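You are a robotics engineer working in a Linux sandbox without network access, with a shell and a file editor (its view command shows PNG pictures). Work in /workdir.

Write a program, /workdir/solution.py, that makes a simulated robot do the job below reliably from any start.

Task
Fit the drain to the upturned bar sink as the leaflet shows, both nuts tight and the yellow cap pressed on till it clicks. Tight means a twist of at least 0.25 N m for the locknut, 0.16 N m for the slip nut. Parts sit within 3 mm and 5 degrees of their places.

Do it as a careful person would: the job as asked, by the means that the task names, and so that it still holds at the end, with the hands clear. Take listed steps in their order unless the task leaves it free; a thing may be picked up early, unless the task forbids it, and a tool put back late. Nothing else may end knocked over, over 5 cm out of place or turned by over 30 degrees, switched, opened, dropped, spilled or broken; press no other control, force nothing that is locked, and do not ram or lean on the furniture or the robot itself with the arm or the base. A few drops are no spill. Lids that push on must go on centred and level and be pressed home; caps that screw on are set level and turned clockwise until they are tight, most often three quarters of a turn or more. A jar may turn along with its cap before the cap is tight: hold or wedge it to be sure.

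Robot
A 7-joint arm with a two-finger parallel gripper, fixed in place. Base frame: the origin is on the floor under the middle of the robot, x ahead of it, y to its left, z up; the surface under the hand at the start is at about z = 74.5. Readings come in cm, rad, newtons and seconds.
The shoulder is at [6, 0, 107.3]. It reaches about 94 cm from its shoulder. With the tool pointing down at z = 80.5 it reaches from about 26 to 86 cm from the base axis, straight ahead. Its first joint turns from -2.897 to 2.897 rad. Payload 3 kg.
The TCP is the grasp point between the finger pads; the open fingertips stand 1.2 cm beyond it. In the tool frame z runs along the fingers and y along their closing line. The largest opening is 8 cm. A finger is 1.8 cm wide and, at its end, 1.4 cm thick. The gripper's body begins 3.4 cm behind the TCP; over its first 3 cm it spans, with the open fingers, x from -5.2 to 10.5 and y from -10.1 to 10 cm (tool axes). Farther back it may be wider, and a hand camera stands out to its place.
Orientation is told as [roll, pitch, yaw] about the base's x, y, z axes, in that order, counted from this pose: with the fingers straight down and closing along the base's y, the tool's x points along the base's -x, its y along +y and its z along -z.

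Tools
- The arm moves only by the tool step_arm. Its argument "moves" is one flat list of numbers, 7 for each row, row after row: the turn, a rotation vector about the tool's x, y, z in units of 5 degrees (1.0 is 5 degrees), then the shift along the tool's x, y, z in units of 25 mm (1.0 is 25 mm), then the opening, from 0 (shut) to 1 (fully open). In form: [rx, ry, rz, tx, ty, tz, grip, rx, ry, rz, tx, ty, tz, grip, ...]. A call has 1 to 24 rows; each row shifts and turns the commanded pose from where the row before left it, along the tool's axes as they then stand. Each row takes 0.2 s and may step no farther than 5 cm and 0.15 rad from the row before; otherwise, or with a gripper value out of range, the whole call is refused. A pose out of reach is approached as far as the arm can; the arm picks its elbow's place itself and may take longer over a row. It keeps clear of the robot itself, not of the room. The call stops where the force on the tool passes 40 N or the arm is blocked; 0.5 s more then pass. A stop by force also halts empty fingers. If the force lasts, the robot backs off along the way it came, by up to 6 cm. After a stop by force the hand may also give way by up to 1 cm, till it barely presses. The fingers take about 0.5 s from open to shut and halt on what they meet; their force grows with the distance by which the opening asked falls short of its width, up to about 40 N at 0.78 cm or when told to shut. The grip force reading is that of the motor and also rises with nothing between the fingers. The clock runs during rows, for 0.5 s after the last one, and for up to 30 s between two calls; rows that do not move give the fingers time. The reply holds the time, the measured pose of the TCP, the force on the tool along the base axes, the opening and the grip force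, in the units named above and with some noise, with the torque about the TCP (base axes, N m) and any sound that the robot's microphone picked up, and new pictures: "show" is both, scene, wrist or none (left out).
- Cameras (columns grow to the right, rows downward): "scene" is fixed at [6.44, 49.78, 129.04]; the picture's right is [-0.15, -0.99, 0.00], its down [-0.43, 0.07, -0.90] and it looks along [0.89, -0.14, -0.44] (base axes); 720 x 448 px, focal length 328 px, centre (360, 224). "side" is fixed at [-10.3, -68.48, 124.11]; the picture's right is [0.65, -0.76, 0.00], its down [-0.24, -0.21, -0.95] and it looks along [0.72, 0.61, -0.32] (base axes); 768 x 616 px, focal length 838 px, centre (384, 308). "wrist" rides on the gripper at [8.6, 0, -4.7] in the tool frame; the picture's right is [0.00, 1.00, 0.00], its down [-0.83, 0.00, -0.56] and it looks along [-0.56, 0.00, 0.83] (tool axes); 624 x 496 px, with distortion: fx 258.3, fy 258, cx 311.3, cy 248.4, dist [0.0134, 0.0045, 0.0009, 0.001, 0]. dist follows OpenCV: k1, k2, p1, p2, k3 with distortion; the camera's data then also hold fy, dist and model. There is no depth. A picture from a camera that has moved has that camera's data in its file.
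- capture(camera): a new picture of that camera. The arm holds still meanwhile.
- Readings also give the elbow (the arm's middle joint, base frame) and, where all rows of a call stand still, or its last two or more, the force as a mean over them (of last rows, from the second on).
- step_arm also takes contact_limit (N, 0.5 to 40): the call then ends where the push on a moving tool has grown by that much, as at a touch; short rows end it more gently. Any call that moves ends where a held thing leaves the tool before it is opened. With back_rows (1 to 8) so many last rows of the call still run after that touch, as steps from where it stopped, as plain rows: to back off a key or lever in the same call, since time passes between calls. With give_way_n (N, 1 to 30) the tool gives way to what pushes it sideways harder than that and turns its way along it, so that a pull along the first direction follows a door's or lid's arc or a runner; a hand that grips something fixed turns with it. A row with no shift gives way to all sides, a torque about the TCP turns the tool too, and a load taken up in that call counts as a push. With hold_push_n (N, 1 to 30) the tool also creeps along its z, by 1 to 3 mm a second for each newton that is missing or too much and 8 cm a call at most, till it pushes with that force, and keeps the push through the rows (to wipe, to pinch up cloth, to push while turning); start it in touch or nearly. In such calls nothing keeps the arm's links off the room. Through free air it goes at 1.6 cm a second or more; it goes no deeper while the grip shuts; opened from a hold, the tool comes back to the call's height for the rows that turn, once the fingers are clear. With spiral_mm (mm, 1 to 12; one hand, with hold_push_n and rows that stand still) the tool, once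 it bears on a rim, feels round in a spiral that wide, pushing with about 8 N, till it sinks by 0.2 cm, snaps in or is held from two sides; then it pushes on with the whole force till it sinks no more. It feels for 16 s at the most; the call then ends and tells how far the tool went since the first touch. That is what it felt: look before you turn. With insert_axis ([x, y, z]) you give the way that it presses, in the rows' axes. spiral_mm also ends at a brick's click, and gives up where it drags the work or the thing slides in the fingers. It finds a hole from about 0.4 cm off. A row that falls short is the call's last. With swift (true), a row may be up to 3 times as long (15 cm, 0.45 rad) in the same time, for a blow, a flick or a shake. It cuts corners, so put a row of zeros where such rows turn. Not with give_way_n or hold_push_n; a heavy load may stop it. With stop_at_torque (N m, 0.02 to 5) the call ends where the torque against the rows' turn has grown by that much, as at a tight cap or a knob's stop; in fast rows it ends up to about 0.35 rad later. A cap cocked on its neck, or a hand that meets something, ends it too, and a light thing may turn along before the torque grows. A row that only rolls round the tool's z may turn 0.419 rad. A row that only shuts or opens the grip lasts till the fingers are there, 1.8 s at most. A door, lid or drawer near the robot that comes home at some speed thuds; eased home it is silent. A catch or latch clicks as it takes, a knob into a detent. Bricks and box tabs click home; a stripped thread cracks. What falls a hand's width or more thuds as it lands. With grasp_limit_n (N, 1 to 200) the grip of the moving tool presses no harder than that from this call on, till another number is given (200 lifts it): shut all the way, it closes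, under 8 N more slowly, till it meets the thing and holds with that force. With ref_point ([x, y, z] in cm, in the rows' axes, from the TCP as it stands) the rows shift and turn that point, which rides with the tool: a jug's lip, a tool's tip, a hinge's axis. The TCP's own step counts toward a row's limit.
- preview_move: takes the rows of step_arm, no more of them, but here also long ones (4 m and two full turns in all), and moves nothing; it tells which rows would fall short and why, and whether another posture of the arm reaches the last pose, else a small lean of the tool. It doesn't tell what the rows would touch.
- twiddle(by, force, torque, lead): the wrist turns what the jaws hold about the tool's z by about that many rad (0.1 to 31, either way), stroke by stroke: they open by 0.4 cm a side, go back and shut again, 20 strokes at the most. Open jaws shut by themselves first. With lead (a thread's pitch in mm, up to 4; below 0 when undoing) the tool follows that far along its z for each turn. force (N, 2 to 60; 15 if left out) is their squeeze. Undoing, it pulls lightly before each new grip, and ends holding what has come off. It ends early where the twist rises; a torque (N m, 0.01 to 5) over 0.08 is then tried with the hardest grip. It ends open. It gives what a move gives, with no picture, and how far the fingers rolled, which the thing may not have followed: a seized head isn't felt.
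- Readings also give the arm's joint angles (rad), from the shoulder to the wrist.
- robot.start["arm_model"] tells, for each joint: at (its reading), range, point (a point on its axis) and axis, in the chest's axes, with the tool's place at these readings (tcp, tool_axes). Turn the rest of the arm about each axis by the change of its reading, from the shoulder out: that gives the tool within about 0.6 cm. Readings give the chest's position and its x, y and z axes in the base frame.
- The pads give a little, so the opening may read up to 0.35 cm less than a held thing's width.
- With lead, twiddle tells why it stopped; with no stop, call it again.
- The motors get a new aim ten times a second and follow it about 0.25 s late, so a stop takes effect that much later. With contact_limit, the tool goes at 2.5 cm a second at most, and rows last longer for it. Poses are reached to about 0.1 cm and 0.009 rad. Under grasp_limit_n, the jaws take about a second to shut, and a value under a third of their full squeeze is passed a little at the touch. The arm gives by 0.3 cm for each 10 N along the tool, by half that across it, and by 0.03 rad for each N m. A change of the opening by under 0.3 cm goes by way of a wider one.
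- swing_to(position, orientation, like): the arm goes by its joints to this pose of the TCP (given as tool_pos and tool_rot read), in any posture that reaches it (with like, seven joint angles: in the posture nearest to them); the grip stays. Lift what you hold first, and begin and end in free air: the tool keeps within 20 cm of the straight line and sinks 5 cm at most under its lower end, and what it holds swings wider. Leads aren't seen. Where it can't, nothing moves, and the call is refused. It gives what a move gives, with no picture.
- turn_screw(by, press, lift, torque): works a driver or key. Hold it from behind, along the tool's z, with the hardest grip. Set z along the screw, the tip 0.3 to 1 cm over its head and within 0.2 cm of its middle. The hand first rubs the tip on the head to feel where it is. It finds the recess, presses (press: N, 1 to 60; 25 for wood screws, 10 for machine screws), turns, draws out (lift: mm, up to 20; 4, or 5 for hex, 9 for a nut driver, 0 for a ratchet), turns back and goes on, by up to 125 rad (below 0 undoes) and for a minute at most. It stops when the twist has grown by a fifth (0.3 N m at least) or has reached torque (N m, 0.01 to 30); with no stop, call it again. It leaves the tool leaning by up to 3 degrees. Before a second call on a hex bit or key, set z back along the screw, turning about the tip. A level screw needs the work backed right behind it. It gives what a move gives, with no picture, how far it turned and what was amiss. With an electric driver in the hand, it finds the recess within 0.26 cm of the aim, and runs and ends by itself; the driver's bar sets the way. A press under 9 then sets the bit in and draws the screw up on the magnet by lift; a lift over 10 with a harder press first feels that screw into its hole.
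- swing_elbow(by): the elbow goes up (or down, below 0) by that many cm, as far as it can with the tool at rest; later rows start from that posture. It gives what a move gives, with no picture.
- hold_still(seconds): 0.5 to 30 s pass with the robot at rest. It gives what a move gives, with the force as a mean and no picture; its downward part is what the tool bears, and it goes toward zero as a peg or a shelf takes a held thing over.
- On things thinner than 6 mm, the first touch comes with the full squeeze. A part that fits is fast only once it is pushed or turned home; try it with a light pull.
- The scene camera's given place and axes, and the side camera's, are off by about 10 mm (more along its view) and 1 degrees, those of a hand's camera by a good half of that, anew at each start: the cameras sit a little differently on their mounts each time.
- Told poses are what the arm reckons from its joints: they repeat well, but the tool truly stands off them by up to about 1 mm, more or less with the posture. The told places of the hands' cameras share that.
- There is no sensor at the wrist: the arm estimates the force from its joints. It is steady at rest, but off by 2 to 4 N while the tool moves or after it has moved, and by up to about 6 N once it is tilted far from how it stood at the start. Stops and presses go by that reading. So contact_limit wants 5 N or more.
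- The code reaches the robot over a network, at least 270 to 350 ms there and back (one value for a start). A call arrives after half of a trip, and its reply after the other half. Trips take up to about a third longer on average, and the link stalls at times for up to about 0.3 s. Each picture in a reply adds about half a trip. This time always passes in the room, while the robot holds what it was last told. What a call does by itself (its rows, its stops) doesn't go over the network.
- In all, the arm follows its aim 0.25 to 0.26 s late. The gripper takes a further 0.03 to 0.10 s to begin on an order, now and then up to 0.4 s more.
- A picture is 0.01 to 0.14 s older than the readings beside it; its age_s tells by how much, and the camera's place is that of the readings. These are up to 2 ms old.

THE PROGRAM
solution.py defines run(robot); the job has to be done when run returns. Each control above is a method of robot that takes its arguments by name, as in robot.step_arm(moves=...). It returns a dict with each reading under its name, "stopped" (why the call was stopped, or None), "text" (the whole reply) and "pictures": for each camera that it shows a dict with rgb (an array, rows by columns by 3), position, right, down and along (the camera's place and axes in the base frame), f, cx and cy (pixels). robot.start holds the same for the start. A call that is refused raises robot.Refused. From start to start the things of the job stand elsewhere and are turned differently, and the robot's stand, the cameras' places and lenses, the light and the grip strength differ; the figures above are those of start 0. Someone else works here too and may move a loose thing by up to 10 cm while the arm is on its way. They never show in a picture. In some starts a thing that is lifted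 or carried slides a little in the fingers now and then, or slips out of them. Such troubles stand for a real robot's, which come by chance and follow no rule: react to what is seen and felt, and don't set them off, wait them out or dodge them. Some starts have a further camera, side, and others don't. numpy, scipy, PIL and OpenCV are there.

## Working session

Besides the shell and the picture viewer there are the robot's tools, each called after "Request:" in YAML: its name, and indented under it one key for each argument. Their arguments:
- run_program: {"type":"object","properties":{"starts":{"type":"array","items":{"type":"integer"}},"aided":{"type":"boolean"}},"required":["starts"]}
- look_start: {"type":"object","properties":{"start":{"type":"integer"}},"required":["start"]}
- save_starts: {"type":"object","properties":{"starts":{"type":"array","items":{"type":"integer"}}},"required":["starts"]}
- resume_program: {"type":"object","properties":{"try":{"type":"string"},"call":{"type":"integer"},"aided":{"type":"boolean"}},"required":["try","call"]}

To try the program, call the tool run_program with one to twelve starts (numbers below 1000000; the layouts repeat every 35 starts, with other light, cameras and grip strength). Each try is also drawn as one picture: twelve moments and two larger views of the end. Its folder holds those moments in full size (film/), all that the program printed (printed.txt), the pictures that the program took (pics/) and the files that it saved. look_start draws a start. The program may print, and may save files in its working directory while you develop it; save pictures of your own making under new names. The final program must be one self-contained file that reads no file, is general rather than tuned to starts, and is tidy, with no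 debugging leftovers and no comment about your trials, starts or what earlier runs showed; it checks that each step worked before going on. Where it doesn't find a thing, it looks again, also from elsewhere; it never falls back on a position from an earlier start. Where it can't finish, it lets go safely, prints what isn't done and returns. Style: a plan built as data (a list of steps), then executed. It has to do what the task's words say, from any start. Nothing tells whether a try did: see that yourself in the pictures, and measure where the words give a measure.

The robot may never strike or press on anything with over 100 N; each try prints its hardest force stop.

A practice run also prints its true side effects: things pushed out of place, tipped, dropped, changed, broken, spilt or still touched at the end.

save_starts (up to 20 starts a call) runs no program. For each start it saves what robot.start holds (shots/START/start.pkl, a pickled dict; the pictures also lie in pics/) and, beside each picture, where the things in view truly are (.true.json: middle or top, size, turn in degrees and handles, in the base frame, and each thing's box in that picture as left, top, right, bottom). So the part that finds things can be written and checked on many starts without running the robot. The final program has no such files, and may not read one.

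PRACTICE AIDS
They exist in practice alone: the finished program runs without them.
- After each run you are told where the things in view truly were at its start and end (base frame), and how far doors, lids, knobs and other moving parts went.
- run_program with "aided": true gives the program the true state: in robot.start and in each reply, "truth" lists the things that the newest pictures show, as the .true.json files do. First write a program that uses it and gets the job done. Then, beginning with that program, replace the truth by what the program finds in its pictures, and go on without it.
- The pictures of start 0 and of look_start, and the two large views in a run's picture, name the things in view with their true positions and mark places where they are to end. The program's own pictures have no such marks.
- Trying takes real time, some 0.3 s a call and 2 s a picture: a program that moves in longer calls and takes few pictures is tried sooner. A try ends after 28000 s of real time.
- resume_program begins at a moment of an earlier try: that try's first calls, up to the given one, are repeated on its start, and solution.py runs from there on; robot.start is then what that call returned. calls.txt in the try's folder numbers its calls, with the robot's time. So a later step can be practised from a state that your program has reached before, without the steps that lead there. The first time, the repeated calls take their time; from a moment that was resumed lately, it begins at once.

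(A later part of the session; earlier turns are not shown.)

```bash
cd /workdir; cat src/i_scout.py src/j_hand.py
```

```text
CALIBRATION = ((24, 0, 0, (0.3, 0)), (14, 0, 34, (-0.4, 0)), (14, -90, 0, (0, 0.2)), (22, -90, 34, (0.4, -0.3)),
               (15, 0, -15, (0, 0)), (14, 90, 0, (0.3, -0.3)), (22, 90, 34, (-0.4, -0.3)),
               (20, 180, 0, (-0.3, 0.1)), (14, 180, 45, (0, 0)))      # distance, yaw, tilt, off
SURVEY = ((2, 28), (-15, 32), (-21, 12), (-21, -12), (-14, -32), (6, -29))
WIDER_SURVEY = ((18, -36), (19, -15), (18, 4), (0, 0), (8, 22), (-2, 42), (-26, 36), (-28, 0),
                (-26, -36), (-4, -44), (-4, -18))


class Scout:
    """Keeps track of where the sink and the parts are."""

    def __init__(self, eye):
        self.eye, self.pilot = eye, eye.pilot
        self.sink = None
        self.fitted = {}                 # part -> its pose on the drain, in the sink's frame

    @property
    def room(self):
        return self.pilot.room

    def find_sink(self):
        """Look round from high up, then go all round the drain."""
        self.pilot.room = None
        chain = self.pilot.chain
        for reach, bearing in ((40, 25), (40, -15), (40, 65), (55, 5), (55, 45), (40, -55), (40, 100)):
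            heading = turn(Z * deg(bearing))
            self.pilot.travel(Pose(chain.shoulder + heading @ [reach, 0, 11], heading @ DOWN))
            overview = self.eye.shoot()
            rough = spot_sink(overview)
            if rough and rough.quality > 0.6 and rough.evidence > 120:
                break
        else:
            raise Setback("the sink is not to be seen")
        self.settle_on(rough.pose)
        views, drain = [], self.sink(3 * Z)
        for vantage in CALIBRATION:
            tool = self.eye.vantage(drain, *vantage)[0]
            if self.eye.usable(tool, drain + Z):
                self.pilot.travel(tool)
                views.append(self.eye.shoot())
        found = calibrate(views, self.eye.trim, self.sink) if len(views) > 3 else None
        if not found or found.quality < 0.6:
            self.eye.trim[:] = 0
            raise Setback("the sink could not be measured")
        self.settle_on(found.pose)
        self.room.leaflet = spot_leaflet([overview] + views, self.sink) or self.room.leaflet

    def settle_on(self, sink):
        self.sink = Pose(sink.p, align(sink.axis, Z) @ sink.R).at_height(SINK)
        self.pilot.room = Room(self.sink.at_height(0))

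    def sink_in(self, view):
        """The sink's pose as this picture has it, by its pads and label."""
        look = replace(BARE_SINK, shape=Shape(lines=MARKINGS.lines, solids=((0, 2.6, 0, self.room.stack - SINK),)))
        if WASHER not in self.fitted:
            look = replace(look, shape=Shape(BARE_DRAIN.rims[:2], BARE_DRAIN.walls[:1], MARKINGS.lines, BARE_DRAIN.solids))
        spread = (0.3, 0.3, 0.1, 0.001, 0.001, 0.03)
        found = fit([view], look, self.sink, spread, (8, 5, 3, 2, 2))
        if found.quality < 0.6:
            rough = home_in([view], look, self.sink, (1.0, 1.0, 0.05, 0, 0, 0.06), (12, 8, 6, 4, 2, 1))
            found = best_of([found, fit([view], look, rough, spread)])
        if found.quality < 0.4:
            raise Setback("the sink is not where it was")
        self.sink = found.pose.at_height(SINK)
        return found.pose

    def survey(self, places, distance=32):
        views = []
        for place in places:
            try:
                views.append(self.eye.look_at(np.r_[place, self.room.ground(place)], distance, slant=0))
            except Setback as setback:
                print("Could not look at one place:", setback)
        return views

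    def in_jig(self, places):
        return self.room.jig(np.c_[places, np.zeros(len(places))])[:, :2]

    def everywhere(self):
        return self.in_jig(grid(np.arange(-34, 28, 0.6), np.arange(-50, 50, 0.6)))

    def find_parts(self):
        """Note where the parts lie; those not seen now are searched for when they are wanted."""
        views = self.survey(self.in_jig(SURVEY))
        for part in PARTS:
            for found in candidates(views, self.room, part, self.everywhere())[:1]:
                self.room.parts[part] = found.pose

    def inspect(self, part, guess):
        """The part's pose from two close views about the guess, or None if it is not there."""
        on_drain, guesses, views = self.room.on_axis(guess(part.middle)), [guess], []
        if on_drain:
            heights = np.arange(SEATS[part].rest, SEATS[part].entry + 0.5, 1.2)
            guesses += [Pose(self.sink.at_height(z).p, guess.R) for z in heights]
        if part not in self.fitted:
            self.room.parts[part] = guess
        for _ in range(2):
            view = self.eye.look_at(guess(part.middle), 15 + part.height / 2, deg(45 if on_drain else 15), views, part)
            if on_drain:
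                view.screen = (DRAIN_AND_PIPE if TAILPIECE in self.fitted else BARE_DRAIN), self.sink_in(view).p
            views.append(view)
            found = fit_widely(views, part, guesses)
            if fit([view], part, found.pose, (0.05,) * 3 + (0.02,) * 3).quality < 0.45:
                return None
            guesses = [guess, found.pose]
        if not on_drain:
            found = grounded(views, self.room, part, found)
            self.recheck_neighbours(views, part)
        self.room.parts[part] = found.pose
        return found.pose

    def recheck_neighbours(self, views, part):
        """Follow up other parts close by that have been moved."""
        here = self.room.parts[part].p
        for other, pose in list(self.room.parts.items()):
            if other is not part and norm(pose.p - here) < 14 and fit(views, other, pose).quality < 0.3:
                for found in candidates(views, self.room, other, self.around(pose.p))[:1]:
                    if found.quality > 0.55:
                        self.room.parts[other] = found.pose

    @staticmethod
    def around(point):
        return point[:2] + grid(*[np.arange(-15, 15, 0.6)] * 2)

    def locate(self, part):
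        """The part's pose: where it was last seen, or else near by, or else anywhere."""
        last = self.room.parts.get(part)
        pose = self.inspect(part, last) if last else None
        rounds = [(self.in_jig(SURVEY), 32, self.everywhere()), (self.in_jig(WIDER_SURVEY), 30, self.everywhere())]
        if last:
            aside = self.in_jig(np.array([[0, 6], [0, -6]])) - self.room.jig.p[:2]
            rounds.insert(0, (last.p[:2] + aside, 28, self.around(last.p)))
        for places, distance, spots in rounds:
            if pose:
                break
            self.room.parts.pop(part, None)
            for found in candidates(self.survey(places, distance), self.room, part, spots)[:3]:
                pose = pose or self.inspect(part, found.pose)
        pose = pose or self.inspect(part, self.sink.at_height(SEATS[part].rest))
        if not pose:
            self.room.parts.pop(part, None)
            raise Failure(f"the {part.name} is nowhere to be seen")
        return pose


# ---------------------------------------------------------------- taking and laying down

WALL = 2.58                              # from the gasket's middle to that of its wall
SLANTS = (0, 12, -12, 24, -24, 36, 48, -36, 60, -48, 72, 84, -60, -72, -84, *range(96, 265, 12))


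@dataclass(frozen=True)
class Grasp:
    """A part between the fingers: its pose in the tool's frame has its y along the closing line."""
    tool: Pose
    hold: Pose
    opening: float
    slant: float                         # of the tool against the part's axis, in degrees
    shallow: bool                        # the fingertips stand on what the part lies on


class Hand:
    """Chooses grasps, takes parts up and lays them down."""

    def __init__(self, eye):
        self.eye, self.pilot, self.arm = eye, eye.pilot, eye.arm

    @property
    def room(self):
        return self.pilot.room

    def grasp_at(self, part, pose, yaw, slant, side):
        """The deepest grasp from this direction, with its cost; or None."""
        pose = pose @ Pose(np.zeros(3), turn(Z * deg(yaw)))
        pinch = Pose(np.array([0, side, part.pinch]), DOWN @ turn(Y * deg(slant)))
        for spare in (0.8,) if side else (2.2, 1.2, 0.7):
            opening = min(8.0, part.width + spare)
            fingers = np.vstack([*finger_points(opening), *finger_points(part.width)])
            for depth in np.arange(part.depth, -0.16, -0.08):
                grip = pinch.back(TIP - depth)
                tool = pose @ grip
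                if self.room.gap(tool(fingers), part) > (-0.06 if part.thin else 0.1):
                    break
            else:
                continue
            beside = min(1.0, self.room.gap(tool.back(1.0)(fingers), part))
            above = min(self.room.gap(tool.back(d)(hand_points(opening)), part) for d in (2.5, 5))
            body = min(1.5, above, self.room.gap(tool(HAND), part))
            if body > 0.5:
                cost = (4 * (part.depth - depth) - beside - body - 0.3 * spare
                        + 0.12 * norm(rotvec(self.arm.pose.R.T @ tool.R)))
                return cost, Grasp(tool, grip.inverse, opening, slant, part.thin and depth < 0.35)
        return None

    def tilt_left(self, part, slant):
        """How near to upright a part that is held at this slant can be laid on flat ground, in degrees."""
        hold = Pose(Z * part.pinch, DOWN @ turn(Y * deg(slant))).back(TIP - min(part.depth, 0.8)).inverse
        for tilt in sorted(range(-180, 180, 12), key=abs):
            tool = Pose(np.zeros(3), turn(Y * deg(tilt)) @ hold.R.T)
            if tool.axis[2] < -0.1 and tool(HAND)[:, 2].min() > tool(hold(part.hull))[:, 2].min() + 0.6:
                return tilt
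        return 180

    def choose(self, part, pose, slants=SLANTS):
        """The best grasp that the arm reaches, straight if it can be; or None."""
        sides = (-WALL, WALL) if part is GASKET else (0,)
        for slant in sorted(slants, key=lambda slant: abs(self.tilt_left(part, slant))):
            options = [self.grasp_at(part, pose, yaw, slant, side)
                       for yaw in range(0, 360, 60 if part.flats else 15) for side in sides
                       if (pose.R @ turn(Z * deg(yaw)) @ DOWN @ turn(Y * deg(slant)))[2, 2] < -0.3]
            for _, grasp in sorted(filter(None, options), key=lambda option: option[0]):
                if all(self.pilot.posture(grasp.tool.back(d)) is not None for d in (-0.5, 5)):
                    return grasp
        return None

    def is_handy(self, part, pose):
        """Whether the part, alone there, can be taken straight even when the tailpiece stands on the drain."""
        with self.room.supposing(without=PARTS, stack=SEATS[CAP].entry):
            return self.choose(part, pose, slants=(0,)) is not None

    def way_to(self, part, pose):
        """The best grasp, and the neighbour that has to go first to make room for it; each may be None."""
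        others = {other: place for other, place in self.room.parts.items()
                  if other is not part and not other.thin and norm(place.p - pose.p) < 20}
        for slants in ((0,), SLANTS):
            for other in (None, *sorted(others, key=lambda other: norm(others[other].p - pose.p))):
                with self.room.supposing(without=[other]):
                    grasp = self.choose(part, pose, slants)
                if grasp and (not other or self.choose(other, others[other], slants)):
                    return grasp, other
        return None, None

    def take(self, part, grasp):
        """Go to the part, see that it is still there, grip it and lift it a little."""
        arm = self.arm
        self.pilot.travel(grasp.tool.back(5))
        arm.grip(grasp.opening, rest=1)
        seen = fit([self.eye.shoot()], part, grasp.tool @ grasp.hold,
                   (0.2, 0.2, 0.04, 0.015, 0.015, 0.03), (8, 5, 3, 2, 2))
        if seen.quality < 0.4:
            raise Setback(f"the {part.name} is no longer where it was seen")
        goal = grasp.tool.shifted(seen.pose(part.middle) - (grasp.tool @ grasp.hold)(part.middle))
        hold = goal.inverse @ seen.pose
        arm.settle(goal.back(TIP + 0.4 - hold(part.hull)[:, 2].min()))
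        self.descend(goal, grasp.shallow)
        hold = arm.pose.inverse @ seen.pose
        if part is GASKET and grasp.shallow:
            arm.nudge(0.05 * goal.axis)
            arm.grip(0.4, part.force, rest=4)
        else:
            arm.grip(0, part.force, rest=5)
        if not part.width - 0.35 < arm.width < part.width + 0.8:
            arm.grip(grasp.opening)
            raise Setback(f"the fingers missed the {part.name}")
        arm.held, arm.hold = part, Pose(hold.p * [1, 0, 1] + grasp.hold.p * Y, hold.R)
        del self.room.parts[part]

    def descend(self, goal, to_touch):
        """Creep down along the tool, to the goal or to the ground just under it."""
        for _ in range(3):
            touched = self.arm.feel(goal.back(-0.25 if to_touch else 0))
            left = (goal.p - self.arm.pose.p) @ goal.axis
            if not touched or left < 0.2:
                return
        raise Setback("the fingers met something on their way down")

    def lift(self, height=4.0):
        self.arm.go(self.arm.pose.shifted(Z * 0.8), step=0.4)
        self.arm.go(self.arm.pose.shifted(Z * (height - 0.8)), step=1.6)

    def measure(self, view):
        """See how the part now sits in the fingers."""
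        arm, part = self.arm, self.arm.held
        guess, spread = view.tool @ arm.hold, (0.2, 0.04, 0.12, 0.01, 0.03, 0.01)
        if part is GASKET:
            spread = (0.3, 0.15, 0.2, 0.1, 0.1, 0.01)
        found = fit([view], part, guess, spread, (8, 5, 3, 2, 2))
        if found.quality < 0.7:
            rough = home_in([view], part, guess, (0.4, 0.05, 0.4, spread[3], 0.15, 0), (10, 7, 5, 3, 2, 1))
            found = best_of([found, fit([view], part, rough, spread)])
        if found.quality < 0.35 or arm.width < part.width - 0.35:
            raise Setback(f"the {part.name} is not in the fingers as it should be")
        arm.hold = view.tool.inverse @ found.pose

    def holding_at(self, foot, tilt=0, margin=0.5):
        """Tool poses in reach that have the held part there, the least turn of the wrist first."""
        poses = [Pose(foot, turn(Z * deg(yaw)) @ turn(Y * deg(tilt))) @ self.arm.hold.inverse for yaw in range(0, 360, 15)]
        for tool in sorted(poses, key=lambda tool: norm(rotvec(self.arm.pose.R.T @ tool.R))):
            if self.room.gap(tool(HAND)) > margin and all(self.pilot.posture(tool.shifted(Z * up)) is not None for up in (0, 5)):
                yield tool

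    def free_spots(self, part, for_grasp=None):
        """Level places near the jig with room round them, the nearest and easiest first."""
        spots = self.room.jig(grid(np.arange(-20, 11, 2.0), np.arange(-28, 29, 2.0), [0]))
        spots[:, 2] = self.room.ground(spots[:, :2])
        rim = self.room.ground(spots[:, None, :2] + circle(part.radius + 1.5, 0, 0.7)[0][:, :2])
        spots = spots[(rim == spots[:, 2:]).all(1) & (spots[:, 2] < PEG)]
        crowding = np.maximum(8 - self.room.gaps(spots + Z * 8), 0)
        for other, pose in self.room.parts.items():
            crowding += np.maximum(11 - np.linalg.norm(spots - pose(other.middle), axis=1), 0)
        for point in (for_grasp.tool.back(d).p for d in (0, 6, 12)) if for_grasp else ():
            crowding += np.maximum(14 - np.linalg.norm(spots - point, axis=1), 0)
        reach = np.linalg.norm((spots - self.arm.chain.shoulder)[:, :2], axis=1)
        cost = (np.linalg.norm(spots - self.arm.pose.p, axis=1) + 8 * crowding
                + 3 * np.maximum(reach - 68, 0) + 3 * np.maximum(42 - reach, 0))
        return spots[np.argsort(cost)]

    def lay_down(self, for_grasp=None):
        """Lay the held part on a free spot, as upright as the hand allows, and out of that grasp's way."""
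        arm, part = self.arm, self.arm.held
        slant = math.degrees(math.atan2(arm.hold.axis[0], -arm.hold.axis[2]))
        first = self.tilt_left(part, slant)
        for tilt in (first, first + math.copysign(12, slant), first + math.copysign(24, slant)):
            lowest = (part.hull @ turn(Y * deg(tilt)).T)[:, 2].min()
            for spot in self.free_spots(part, for_grasp)[:40]:
                for tool in self.holding_at(spot - Z * lowest, tilt) if self.is_handy(part, Pose(spot)) else ():
                    self.pilot.travel(tool.shifted(Z * 4))
                    self.measure(self.eye.shoot())
                    points = np.vstack([arm.hold(part.hull), *finger_points(arm.width)])
                    drop = arm.pose(points)[:, 2].min() - spot[2]
                    goal = arm.pose.shifted(-Z * drop)
                    arm.go(goal.shifted(Z * 0.6), step=1.5)
                    arm.feel(goal.shifted(-Z * 0.15))
                    return self.let_go()
        raise Failure(f"there is no place to lay the {part.name} down")

    def lean_gasket(self):
        """Shift the barely held gasket onto a step, where it leans and can be taken deeply."""
        arm, room = self.arm, self.room
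        middle = (arm.pose @ arm.hold).p
        steps = [(u + 3.9 * math.cos(a), v + 3.9 * math.sin(a), PEG + 0.15)
                 for u, v in PEGS[:1] for a in np.radians(np.arange(30, 211, 5))]
        steps += [(u, v, BOARD) for u in (-14.9, 14.9) for v in range(-28, 29, 2) if abs(v) > 17]
        steps += [(u, v, BOARD) for u in range(-10, 11, 2) for v in (-32.4, 32.4)]
        places = room.jig(np.array(steps))
        sideways = np.abs((places - middle) @ arm.pose.R[:, 1])
        cost = np.linalg.norm(places - middle, axis=1) + sideways / 4 - 3 * np.minimum(room.gaps(places + 5 * Z), 4)
        goal = arm.pose.shifted(places[cost.argmin()] - middle)
        arm.go(arm.pose.shifted(Z * 0.4), step=0.2)
        if norm(goal.p - arm.pose.p) < 4.5:
            arm.go(goal.at_height(arm.pose.p[2]), step=1.0)
            arm.go(goal.shifted(-Z * 0.25), step=0.25)
        else:
            self.lift(2.0)
            self.pilot.travel(goal.shifted(Z * 2.0))
            arm.feel(goal)
        self.let_go()

    def let_go(self, back=5.0):
        """Open the fingers, and draw them away."""
        arm, part = self.arm, self.arm.held
        self.room.parts[part] = arm.pose @ arm.hold
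        arm.grip(1.6 if part is GASKET else min(8.0, arm.width + 1.8), rest=3)
        arm.held = None
        arm.go(arm.pose.back(1.5), step=0.75)
        arm.go(arm.pose.back(back - 1.5), step=2.5)
        arm.grip(8.0, rest=0)
```

```bash
cd /workdir; cat src/k_job.py; cat dev/harness.py
```

```text
# ---------------------------------------------------------------- the job

class Job:
    """The steps of the leaflet.  Each checks its result, and raises Setback if it is amiss."""

    def __init__(self, robot):
        self.arm = Arm(robot)
        self.pilot = Pilot(self.arm)
        self.eye = Eye(self.pilot)
        self.scout = Scout(self.eye)
        self.hand = Hand(self.eye)
        self.clicks_before_cap = 0

    @property
    def room(self):
        return self.pilot.room

    def find_sink(self):
        self.scout.find_sink()

    def find_parts(self):
        self.scout.find_parts()

    def take(self, part, pose):
        """Take the part and return the grasp; or None, after laying aside a neighbour that was in the way."""
        grasp, neighbour = self.hand.way_to(part, pose)
        if not grasp:
            raise Setback(f"the {part.name} lies where the hand cannot take it")
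        if not neighbour:
            self.hand.take(part, grasp)
            return grasp
        its_grasp = self.hand.choose(neighbour, self.scout.locate(neighbour))
        if its_grasp:
            self.hand.take(neighbour, its_grasp)
            self.hand.lift()
            self.hand.lay_down(for_grasp=grasp)
        return None

    def bring_near(self, part):
        """Lay a part where it can still be taken straight when the tailpiece stands on the drain."""
        for _ in range(3):
            pose = self.room.parts.get(part) or self.scout.locate(part)
            if self.hand.is_handy(part, pose if pose.axis[2] > 0 else upended(part, pose)):
                return
            pose = self.scout.locate(part)
            if self.hand.way_to(part, pose)[0] and self.take(part, pose):
                self.hand.lift()
                self.hand.lay_down()

    def is_seated(self, part, pose):
        seat = SEATS[part]
        return (norm((pose(part.middle) - self.scout.sink.p)[:2]) < seat.off
                and pose.p[2] < seat.rest + seat.play and angle(pose.axis, Z) < seat.tilt)

    def put_on(self, part):
        """Fetch the part, straighten it out on the way if need be, and set it on the drain."""
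        self.scout.fitted.pop(part, None)
        for _ in range(8):
            pose = self.scout.locate(part)
            if self.is_seated(part, pose):
                return self.note_fitted(part, pose)
            grasp = self.take(part, pose)
            if not grasp:
                continue
            if part is GASKET and grasp.shallow and pose.p[2] < SINK - 1:
                self.hand.lean_gasket()
                continue
            self.hand.lift(4.0 + (self.room.stack - pose.p[2] if self.room.on_axis(pose.p) else 0))
            self.hand.measure(self.eye.shoot())
            if grasp.slant:
                self.hand.lay_down()
            else:
                self.set_on(part)
        raise Setback(f"the {part.name} does not come to sit in its place")

    def note_fitted(self, part, pose):
        del self.room.parts[part]
        self.scout.fitted[part] = self.scout.sink.inverse @ pose
        self.room.stack = max(self.room.stack, pose.p[2] + part.height)

    def aim(self, view, part):
        """The point on the drain's axis, or on top of the part there, that the held part goes onto."""
        view.blank((view.tool @ self.arm.hold)(part.hull))
        sink, under = self.scout.sink_in(view), SEATS[part].on
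        if not under:
            return sink(Z * (DRAIN - SINK))
        guess = sink @ self.scout.fitted[under]
        found = fit([view], under, guess, (0.1, 0.1, 0.03, 0.02, 0.02, 0.01), (6, 4, 3, 2, 2))
        if found.quality < 0.3:
            raise Undone(under)
        return found.pose(Z * under.height)

    def set_on(self, part):
        """Line the held part up over the drain, lower it till it sits and let it go."""
        arm, seat = self.arm, SEATS[part]
        self.clicks_before_cap = arm.clicks
        hover = next(self.hand.holding_at(self.scout.sink.at_height(seat.entry + 3).p), None)
        if not hover:
            raise Setback("the hand cannot get over the drain")
        self.pilot.travel(hover)
        for _ in range(4):
            view = self.eye.shoot()
            self.hand.measure(view)
            target, held = self.aim(view, part), view.tool @ arm.hold
            nominal = seat.entry if seat.on else DRAIN
            level = Pose(np.r_[target[:2], nominal], align(held.axis, Z) @ held.R) @ arm.hold.inverse
            if norm(level.p + 3 * Z - view.tool.p) > 0.6 or angle(held.axis, Z) > deg(4):
                arm.settle(level.shifted(3 * Z))
                continue
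            arm.settle(level.shifted(Z * 0.7))
            for _ in range(3):
                arm.feel(level.shifted(Z * (seat.let_go - seat.entry - (0 if part is SLIP_NUT else 0.4))))
                if (arm.pose @ arm.hold).p[2] < seat.let_go + seat.play:
                    self.hand.let_go(back=max(5.0, seat.entry + 4 - arm.pose.p[2]))
                    self.room.parts[part] = Pose(np.r_[target[:2], seat.rest], (level @ arm.hold).R)
                    return
            arm.go(level.shifted(3 * Z), step=1.0)
        raise Setback(f"the {part.name} does not go on")

    def over_drain(self, height, attitudes):
        """Bring the open hand over the drain, in the first of the attitudes that it can take there."""
        for attitude in sorted(attitudes, key=lambda attitude: norm(rotvec(self.arm.pose.R.T @ attitude))):
            tool = Pose(self.scout.sink.at_height(height).p, attitude)
            if all(self.pilot.posture(tool.shifted(Z * up)) is not None for up in (0, 5)):
                self.pilot.travel(tool.at_height(self.room.stack + 4))
                return Pose(self.scout.sink_in(self.eye.shoot()).at_height(height).p, attitude)
        raise Setback("the hand cannot get over the drain")

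    def look_again(self, part):
        """The pose of a part that was put on."""
        pose = self.scout.inspect(part, self.scout.sink @ self.scout.fitted[part])
        if not pose or not self.is_seated(part, pose):
            raise Undone(part)
        self.note_fitted(part, pose)
        return pose

    def push_down(self, part):
        """Push a ring that hangs on the thread down to its seat, with the tips of the open fingers."""
        pose = self.scout.sink @ self.scout.fitted[part]
        for _ in range(4):
            if pose.p[2] < SEATS[part].rest + 0.2 and angle(pose.axis, Z) < deg(4):
                return
            high = math.atan2(pose.axis[1], pose.axis[0])
            tool = self.over_drain(SEATS[part].rest + part.height + TIP,
                                   [turn(Z * (high + deg(a))) @ DOWN for a in (90, -90)])
            self.arm.grip(5.05)
            self.arm.settle(tool.at_height(DRAIN + TIP))
            for _ in range(2):
                self.arm.feel(tool.back(-0.1))
            self.arm.go(self.arm.pose.shifted(Z * 0.5))
            self.arm.grip(8.0)
            self.arm.go(tool.at_height(DRAIN + 4))
            pose = self.look_again(part)
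        raise Setback(f"the {part.name} does not go down")

    def tighten_locknut(self):
        """Turn it down by its flats until it resists, and see that it is down."""
        arm, pose = self.arm, self.scout.sink @ self.scout.fitted[LOCKNUT]
        level = align(pose.axis, Z) @ pose.R
        tool = self.over_drain(pose.p[2] + 1.45, [level @ turn(Z * deg(a)) @ DOWN for a in range(0, 360, 60)])
        arm.settle(tool.at_height(DRAIN + TIP))
        self.hand.descend(tool, to_touch=False)
        for _ in range(9):
            reply = arm.read(arm.robot.twiddle(by=math.tau, force=15, torque=0.55, lead=2.0))
            arm.opening = min(8.0, arm.width)
            if "rose to the torque" in reply["text"]:
                break
            arm.go(Pose(tool.at_height(max(arm.pose.p[2], LOCKNUT_HOME + 1.45)).p, align(arm.pose.axis, -Z) @ arm.pose.R))
        arm.grip(8.0)
        arm.go(arm.pose.at_height(DRAIN + 4), step=2.0)
        pose = self.look_again(LOCKNUT)
        if "rose to the torque" not in reply["text"] or pose.p[2] > LOCKNUT_HOME + 0.2:
            raise Setback("the locknut is not down and tight")

    def beside_slip_nut(self, heading):
        """The pose in which the fingers hold the slip nut from the side, pointing that way."""
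        middle = self.scout.sink.at_height(SEATS[SLIP_NUT].rest + 0.55).p
        return Pose(middle, turn(Z * (heading + math.pi)) @ DOWN @ turn(Y * deg(70))).back(0.5)

    def stroke(self):
        """The longest clockwise arc of poses in which the hand can go round the slip nut."""
        ahead, arcs = self.arm.chain.bearing(self.scout.sink.p), []
        for first in (100, -22):
            arcs.append([])
            for heading in range(first, first - 79, -6):
                pose = self.beside_slip_nut(ahead + deg(heading))
                if all(self.pilot.posture(pose.back(d)) is not None and self.room.gap(pose.back(d)(HAND)) > 0.2
                       for d in (0, 7)):
                    arcs[-1].append(pose)
                else:
                    arcs.append([])
        arc = max(arcs, key=len)
        if len(arc) < 5:
            raise Setback("the hand cannot get beside the slip nut")
        return arc

    def regrip_slip_nut(self, arc):
        """Go back with open fingers, and grip one step into the arc, where the joints' friction has turned."""
        self.arm.grip(6.6, rest=1)
        self.arm.follow(self.arm.pose.towards(arc[0]) + arc[:2])
        self.arm.grip(0, 25, rest=3)
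        if abs(self.arm.width - SLIP_NUT.width) > 0.35:
            raise Setback("the fingers missed the slip nut")

    def tighten_slip_nut(self):
        """Turn it from the side, stroke by stroke, until it resists three times running."""
        arm, arc, firm = self.arm, self.stroke(), 0
        self.pilot.travel(arc[0].back(7))
        arm.grip(6.6, rest=1)
        if arm.follow(arm.pose.towards(arc[0], 0.5), contact_limit=9):
            raise Setback("the fingers met something beside the slip nut")
        for _ in range(300 // (len(arc) - 2)):
            self.regrip_slip_nut(arc)
            if firm == 3:
                arm.follow(arc[2:7])     # a stop by torque draws the hand back, so the last stroke has none
                break
            firm = firm + 1 if arm.follow(arc[2:9] if firm else arc[2:], stop_at_torque=0.27) else 0
        else:
            firm = 0
        arm.grip(6.6)
        arm.go(arm.pose.back(7), step=2.0)
        arm.grip(8.0, rest=0)
        if self.look_again(SLIP_NUT).p[2] > SLIP_NUT_HOME + 0.17 or not firm:
            raise Setback("the slip nut is not down and tight")

    def press_cap(self):
        """Press on its middle with the shut fingertips until it clicks."""
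        arm, top = self.arm, (self.scout.sink @ self.scout.fitted[CAP])(Z * CAP.height)
        if arm.clicks == self.clicks_before_cap:
            tool = self.over_drain(top[2] + TIP, [turn(Z * deg(a)) @ DOWN for a in range(0, 360, 30)])
            tool = Pose(top + Z * TIP, tool.R)
            arm.grip(0, 10)
            arm.settle(tool.back(0.7))
            arm.feel(tool.back(-0.3))
            for _ in range(12):
                if arm.clicks > self.clicks_before_cap or arm.reply["ft_force"][2] > 30:
                    break
                arm.nudge(-Z * 0.1, rest=1)
            arm.go(tool.back(4), step=2.0)
            arm.grip(8.0)
            self.look_again(CAP)
        if arm.clicks == self.clicks_before_cap:
            raise Setback("the cap did not click")

    def stand_clear(self):
        bearing = self.arm.chain.bearing(self.arm.pose.p)
        heading = turn(Z * bearing)
        self.pilot.travel(Pose(self.arm.chain.shoulder + heading @ [42, 0, 8], heading @ DOWN))

    def recover(self):
        """After a setback: draw the hand out, and lay down what it still holds."""
        arm = self.arm
        if not self.room:
            return
        with suppress(Setback):
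            arm.nudge(rest=3)
        if arm.held and arm.width < arm.held.width - 0.35:
            lost = arm.pose @ arm.hold
            spot = lost.p[:2]
            rest = SEATS[arm.held].rest if self.room.on_axis(lost.p) else self.room.ground(spot)
            self.room.parts[arm.held] = Pose(np.r_[spot, rest], align(lost.axis, Z) @ lost.R)
            arm.held = None
        for _ in range(5):
            if self.room.gap(arm.pose(self.pilot.body())) > 2.0:
                break
            arm.go(arm.pose.shifted(Z * 2) if arm.held else arm.pose.back(2), step=1.0)
        if arm.held:
            self.hand.lay_down()
        arm.grip(8.0, rest=0)


PLAN = [
    ("find the sink", Job.find_sink),
    ("find the parts", Job.find_parts),
    ("have the slip nut within reach", Job.bring_near, SLIP_NUT),
    ("have the cap within reach", Job.bring_near, CAP),
    ("put the rubber gasket on", Job.put_on, GASKET),
    ("have the gasket lie flat", Job.push_down, GASKET),
    ("put the friction ring on", Job.put_on, FRICTION_RING),
    ("have the friction ring lie flat", Job.push_down, FRICTION_RING),
    ("put the locknut on", Job.put_on, LOCKNUT),
    ("tighten the locknut", Job.tighten_locknut),
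    ("put the flanged washer on", Job.put_on, WASHER),
    ("stand the tailpiece on", Job.put_on, TAILPIECE),
    ("put the slip nut on", Job.put_on, SLIP_NUT),
    ("tighten the slip nut", Job.tighten_slip_nut),
    ("put the cap on", Job.put_on, CAP),
    ("press the cap till it clicks", Job.press_cap),
    ("take the hand clear", Job.stand_clear),
]
TRIES = 8                                # for each step


def run(robot):
    job, step, setbacks = Job(robot), 0, [0] * len(PLAN)
    troubled = False
    try:
        while step < len(PLAN):
            title, action, *arguments = PLAN[step]
            try:
                if troubled:
                    job.recover()
                troubled = False
                action(job, *arguments)
                print("Done:", title)
                step += 1
            except (Setback, robot.Refused) as setback:
                print(f"Setback ({title}): {setback}")
                troubled = True
                setbacks[step] += 1
                if setbacks[step] >= TRIES:
                    raise Failure(str(setback))
                if isinstance(setback, Undone):
                    step = [entry[1:] for entry in PLAN].index((Job.put_on, setback.part))
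    except Failure as failure:
        print("Giving up:", failure)
        for ending in (job.recover, job.stand_clear):
            try:
                ending()
            except (Setback, Failure, robot.Refused) as setback:
                print("While letting go:", setback)
        print("Not done:", "; ".join(entry[0] for entry in PLAN[step:]))

# ================= DEV HARNESS =================
import os, pickle, time, sys, traceback, builtins
OUT = open('out.txt', 'w', buffering=1)
DEV = dict(truth={}, calls=0, t=0, views=[], job=None, tag='', states={}, setbacks=0)
def say(*a): builtins.print(f"[{DEV['calls']}]", *a, file=OUT)
class Abort(BaseException): pass
pp = lambda p: p and (p.p, p.R)
def print(*a):
    if a[-1] == 'skip': return
    say('##', *a); job = DEV['job']
    if str(a[0]).startswith('Done'):
        DEV['states'][DEV['calls']] = dict(done=a[1], sink=pp(job.scout.sink), jig=pp(job.room.jig), leaflet=pp(job.room.leaflet), stack=job.room.stack, trim=job.eye.trim.copy(), mount=pp(job.eye.mount), start=DEV['start'],
            parts={p.name: pp(x) for p, x in job.room.parts.items()}, fitted={p.name: pp(x) for p, x in job.scout.fitted.items()}, clicked=job.arm.clicks - job.clicks_before_cap)
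        pickle.dump(DEV['states'], open('states.pkl', 'wb'))
    else:
        builtins.print(*a); DEV['setbacks'] += 1
        if DEV['setbacks'] > MAX_SETBACKS: raise Abort
MAX_SETBACKS, MAX_TIME, RESUME, EXPERIMENT = 7, 1700, None, None
def tru(part): return DEV['truth'].get(part.name.replace('yellow', 'test') if part.name != 'sink' else 'bar sink')
def r2(v): return np.round(np.asarray(v, float), 2).tolist()
def versus(part, pose):
    t = tru(part); s = f"{r2(pose(part.middle))} tilt {math.degrees(angle(pose.axis, Z)):.1f}"
    return s + (f" ERR {r2(pose(part.middle) - t['centre'])} truetilt {t['tilt']}" if t else '')
class Spy:
    def __init__(s, robot): s._r = robot; s.start = robot.start; s.Refused = robot.Refused
    def __getattr__(s, name):
        def call(**k):
            r = getattr(s._r, name)(**k); DEV['calls'] += 1
            for t in r.get('truth') or []: DEV['truth'][t['name']] = t
            if name != 'capture':
                DEV['t'] = r['time']
                if r['time'] > MAX_TIME: raise Abort
                if 'out of reach' in r['text'] or abs(r['joint angles'][2]) > 0.8: say('  joints', r2(r['joint angles']))
                extra = [l[:110] for l in r['text'].split('\n') if l and not l.startswith(('time', 'tool_', 'ft_force', 'wrist_t', 'width', 'grasp_f', 'joint an', 'elbow', 'chest', 'joints allow', 'stops so far', 'mean force'))]
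                extra = ['TOUCH' if 'changed by as much' in l else l for l in extra]
                if extra or 'grasp_limit_n' in k or name == 'hold_still':
                    say('  .', name[:5], r['tool_pos'], 'F', r['ft_force'], 'Tz', r['wrist_torque'][2], 'w', r['width'], *extra)
            return r
        return call
def wrap(cls, name, after=None, before=None):
    f = getattr(cls, name) if cls else globals()[name]
    def g(*a, **k):
        if before: before(*a, **k)
        r = f(*a, **k)
        if after: after(r, *a, **k)
        return r
    if cls: setattr(cls, name, g)
    else: globals()[name] = g
def keep(v, eye):
    job = DEV['job']; tag = '/'.join(f.name for f in traceback.extract_stack()[-7:-2] if f.name not in ('g', 'look_at', 'shoot'))
    pic = {k: x for k, x in v.picture.items() if k != 'rgb'}
    DEV['views'].append(dict(tag=tag, call=DEV['calls'], pic=pic, tool=pp(v.tool), width=eye.arm.width, png=cv2.imencode('.png', v.rgb[..., ::-1])[1], truth=list(DEV['truth'].values()), trim=eye.trim.copy(),
        held=eye.arm.held and eye.arm.held.name, hold=pp(eye.arm.hold), sink=pp(job.scout.sink), jig=job.room and pp(job.room.jig), stack=job.room and job.room.stack,
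        parts=job.room and {p.name: pp(x) for p, x in job.room.parts.items()}, fitted={p.name: pp(x) for p, x in job.scout.fitted.items()}))
wrap(Eye, 'shoot', keep)
def restore(r, job, robot):
    DEV['job'] = job
    if RESUME:
        e, by = DEV['state'], {p.name: p for p in PARTS}
        job.arm.read(robot._r.start if 'joint angles' in robot._r.start else robot.hold_still(seconds=0.5)); job.eye.mount = Pose(*e['mount']); job.eye.trim[:] = e['trim']
        job.pilot.room = Room(Pose(*e['jig'])); job.scout.sink = Pose(*e['sink']); job.room.leaflet = Pose(*e.get('leaflet', pp(job.room.leaflet))); job.room.stack = e['stack']; job.arm.clicks = e['clicked']; job.clicks_before_cap = 0
        job.room.parts = {by[k]: Pose(*v) for k, v in e['parts'].items()}; job.scout.fitted = {by[k]: Pose(*v) for k, v in e['fitted'].items()}
        for i in range([s[0] for s in PLAN].index(e['done']) + 1): PLAN[i] = ('skip', lambda job: None)
        DEV['calls'] = RESUME[1]
    if EXPERIMENT: EXPERIMENT(job); raise Abort
wrap(Job, '__init__', restore)
wrap(None, 'calibrate', lambda r, v, trim, g: say('calib', len(v), 'q %.2f' % r.quality, r2(r.pose.p), tru(BARE_SINK) and tru(BARE_SINK)['centre'], r2(trim)))
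wrap(None, 'spot_leaflet', lambda r, v, s: say('leaflet', r and (r2(r([26.85, 31, 0])), round(math.degrees(rotvec(r.R)[2]) - 90)), {k: DEV['truth'].get('drain leaflet', {}).get(k) for k in ('centre', 'yaw')}))
wrap(None, 'fit', lambda r, v, p, *a, **k: DEV.update(fit=r))
wrap(None, 'fit_widely', lambda r, v, p, *a, **k: DEV.update(wide=r))
wrap(None, 'candidates', lambda r, v, room, p, s: say('cands', p.name, *[f"| {f.quality:.2f}/{f.evidence:.0f} {versus(p, f.pose)}" for f in r[:2]]))
wrap(Scout, 'inspect', lambda r, s, p, g: say('inspect', p.name, 'q %.2f' % DEV['wide'].quality, versus(p, r) if r else 'NONE ' + versus(p, DEV['wide'].pose)))
wrap(Scout, 'sink_in', lambda r, s, v: say('sink q %.2f' % DEV['fit'].quality, r2(r.p), tru(BARE_SINK) and tru(BARE_SINK)['centre'][:2]))
wrap(Hand, 'take', before=lambda h, p, g: say('take', p.name, r2(g.tool.p), 'slant', g.slant, 'shallow', g.shallow, 'open', round(g.opening, 1), 'tooltilt %.0f' % math.degrees(angle(g.tool.axis, -Z))))
wrap(Hand, 'descend', before=lambda h, g, to_touch: say('recheck q %.2f' % DEV['fit'].quality, r2(g.p)))
wrap(Hand, 'measure', lambda r, h, v: say('hold q %.2f' % DEV['fit'].quality, r2(h.arm.hold.p), r2(h.arm.hold.axis), versus(h.arm.held, v.tool @ h.arm.hold)))
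wrap(Job, 'aim', lambda r, j, v, p: say('aim q %.2f' % DEV['fit'].quality, r2(r)))
wrap(Hand, 'let_go', before=lambda h, **k: say('let go', h.arm.held.name, 'foot', r2((h.arm.pose @ h.arm.hold).p)))
_run = run
def run(robot):
    t0 = time.process_time()
    spy = Spy(robot)
    if RESUME: DEV['state'] = pickle.load(open(f'/workdir/runs/{RESUME[0]}/states.pkl', 'rb'))[RESUME[1]]; spy.start = DEV['state']['start']
    DEV['start'] = {k: v for k, v in spy.start.items() if k != 'pictures'}
    DEV['start']['pictures'] = {'wrist': {k: v for k, v in spy.start['pictures']['wrist'].items() if k != 'rgb'}}
    try: _run(spy)
    except Abort: say('ABORT'); builtins.print('ABORT')
    except Exception: say('CRASH', traceback.format_exc()); builtins.print('CRASH')
    say('END sim %.0f s, cpu %.0f s, pics %d' % (DEV['t'], time.process_time() - t0, len(DEV['views'])))
    pickle.dump(DEV['views'], open('log.pkl', 'wb'))
```

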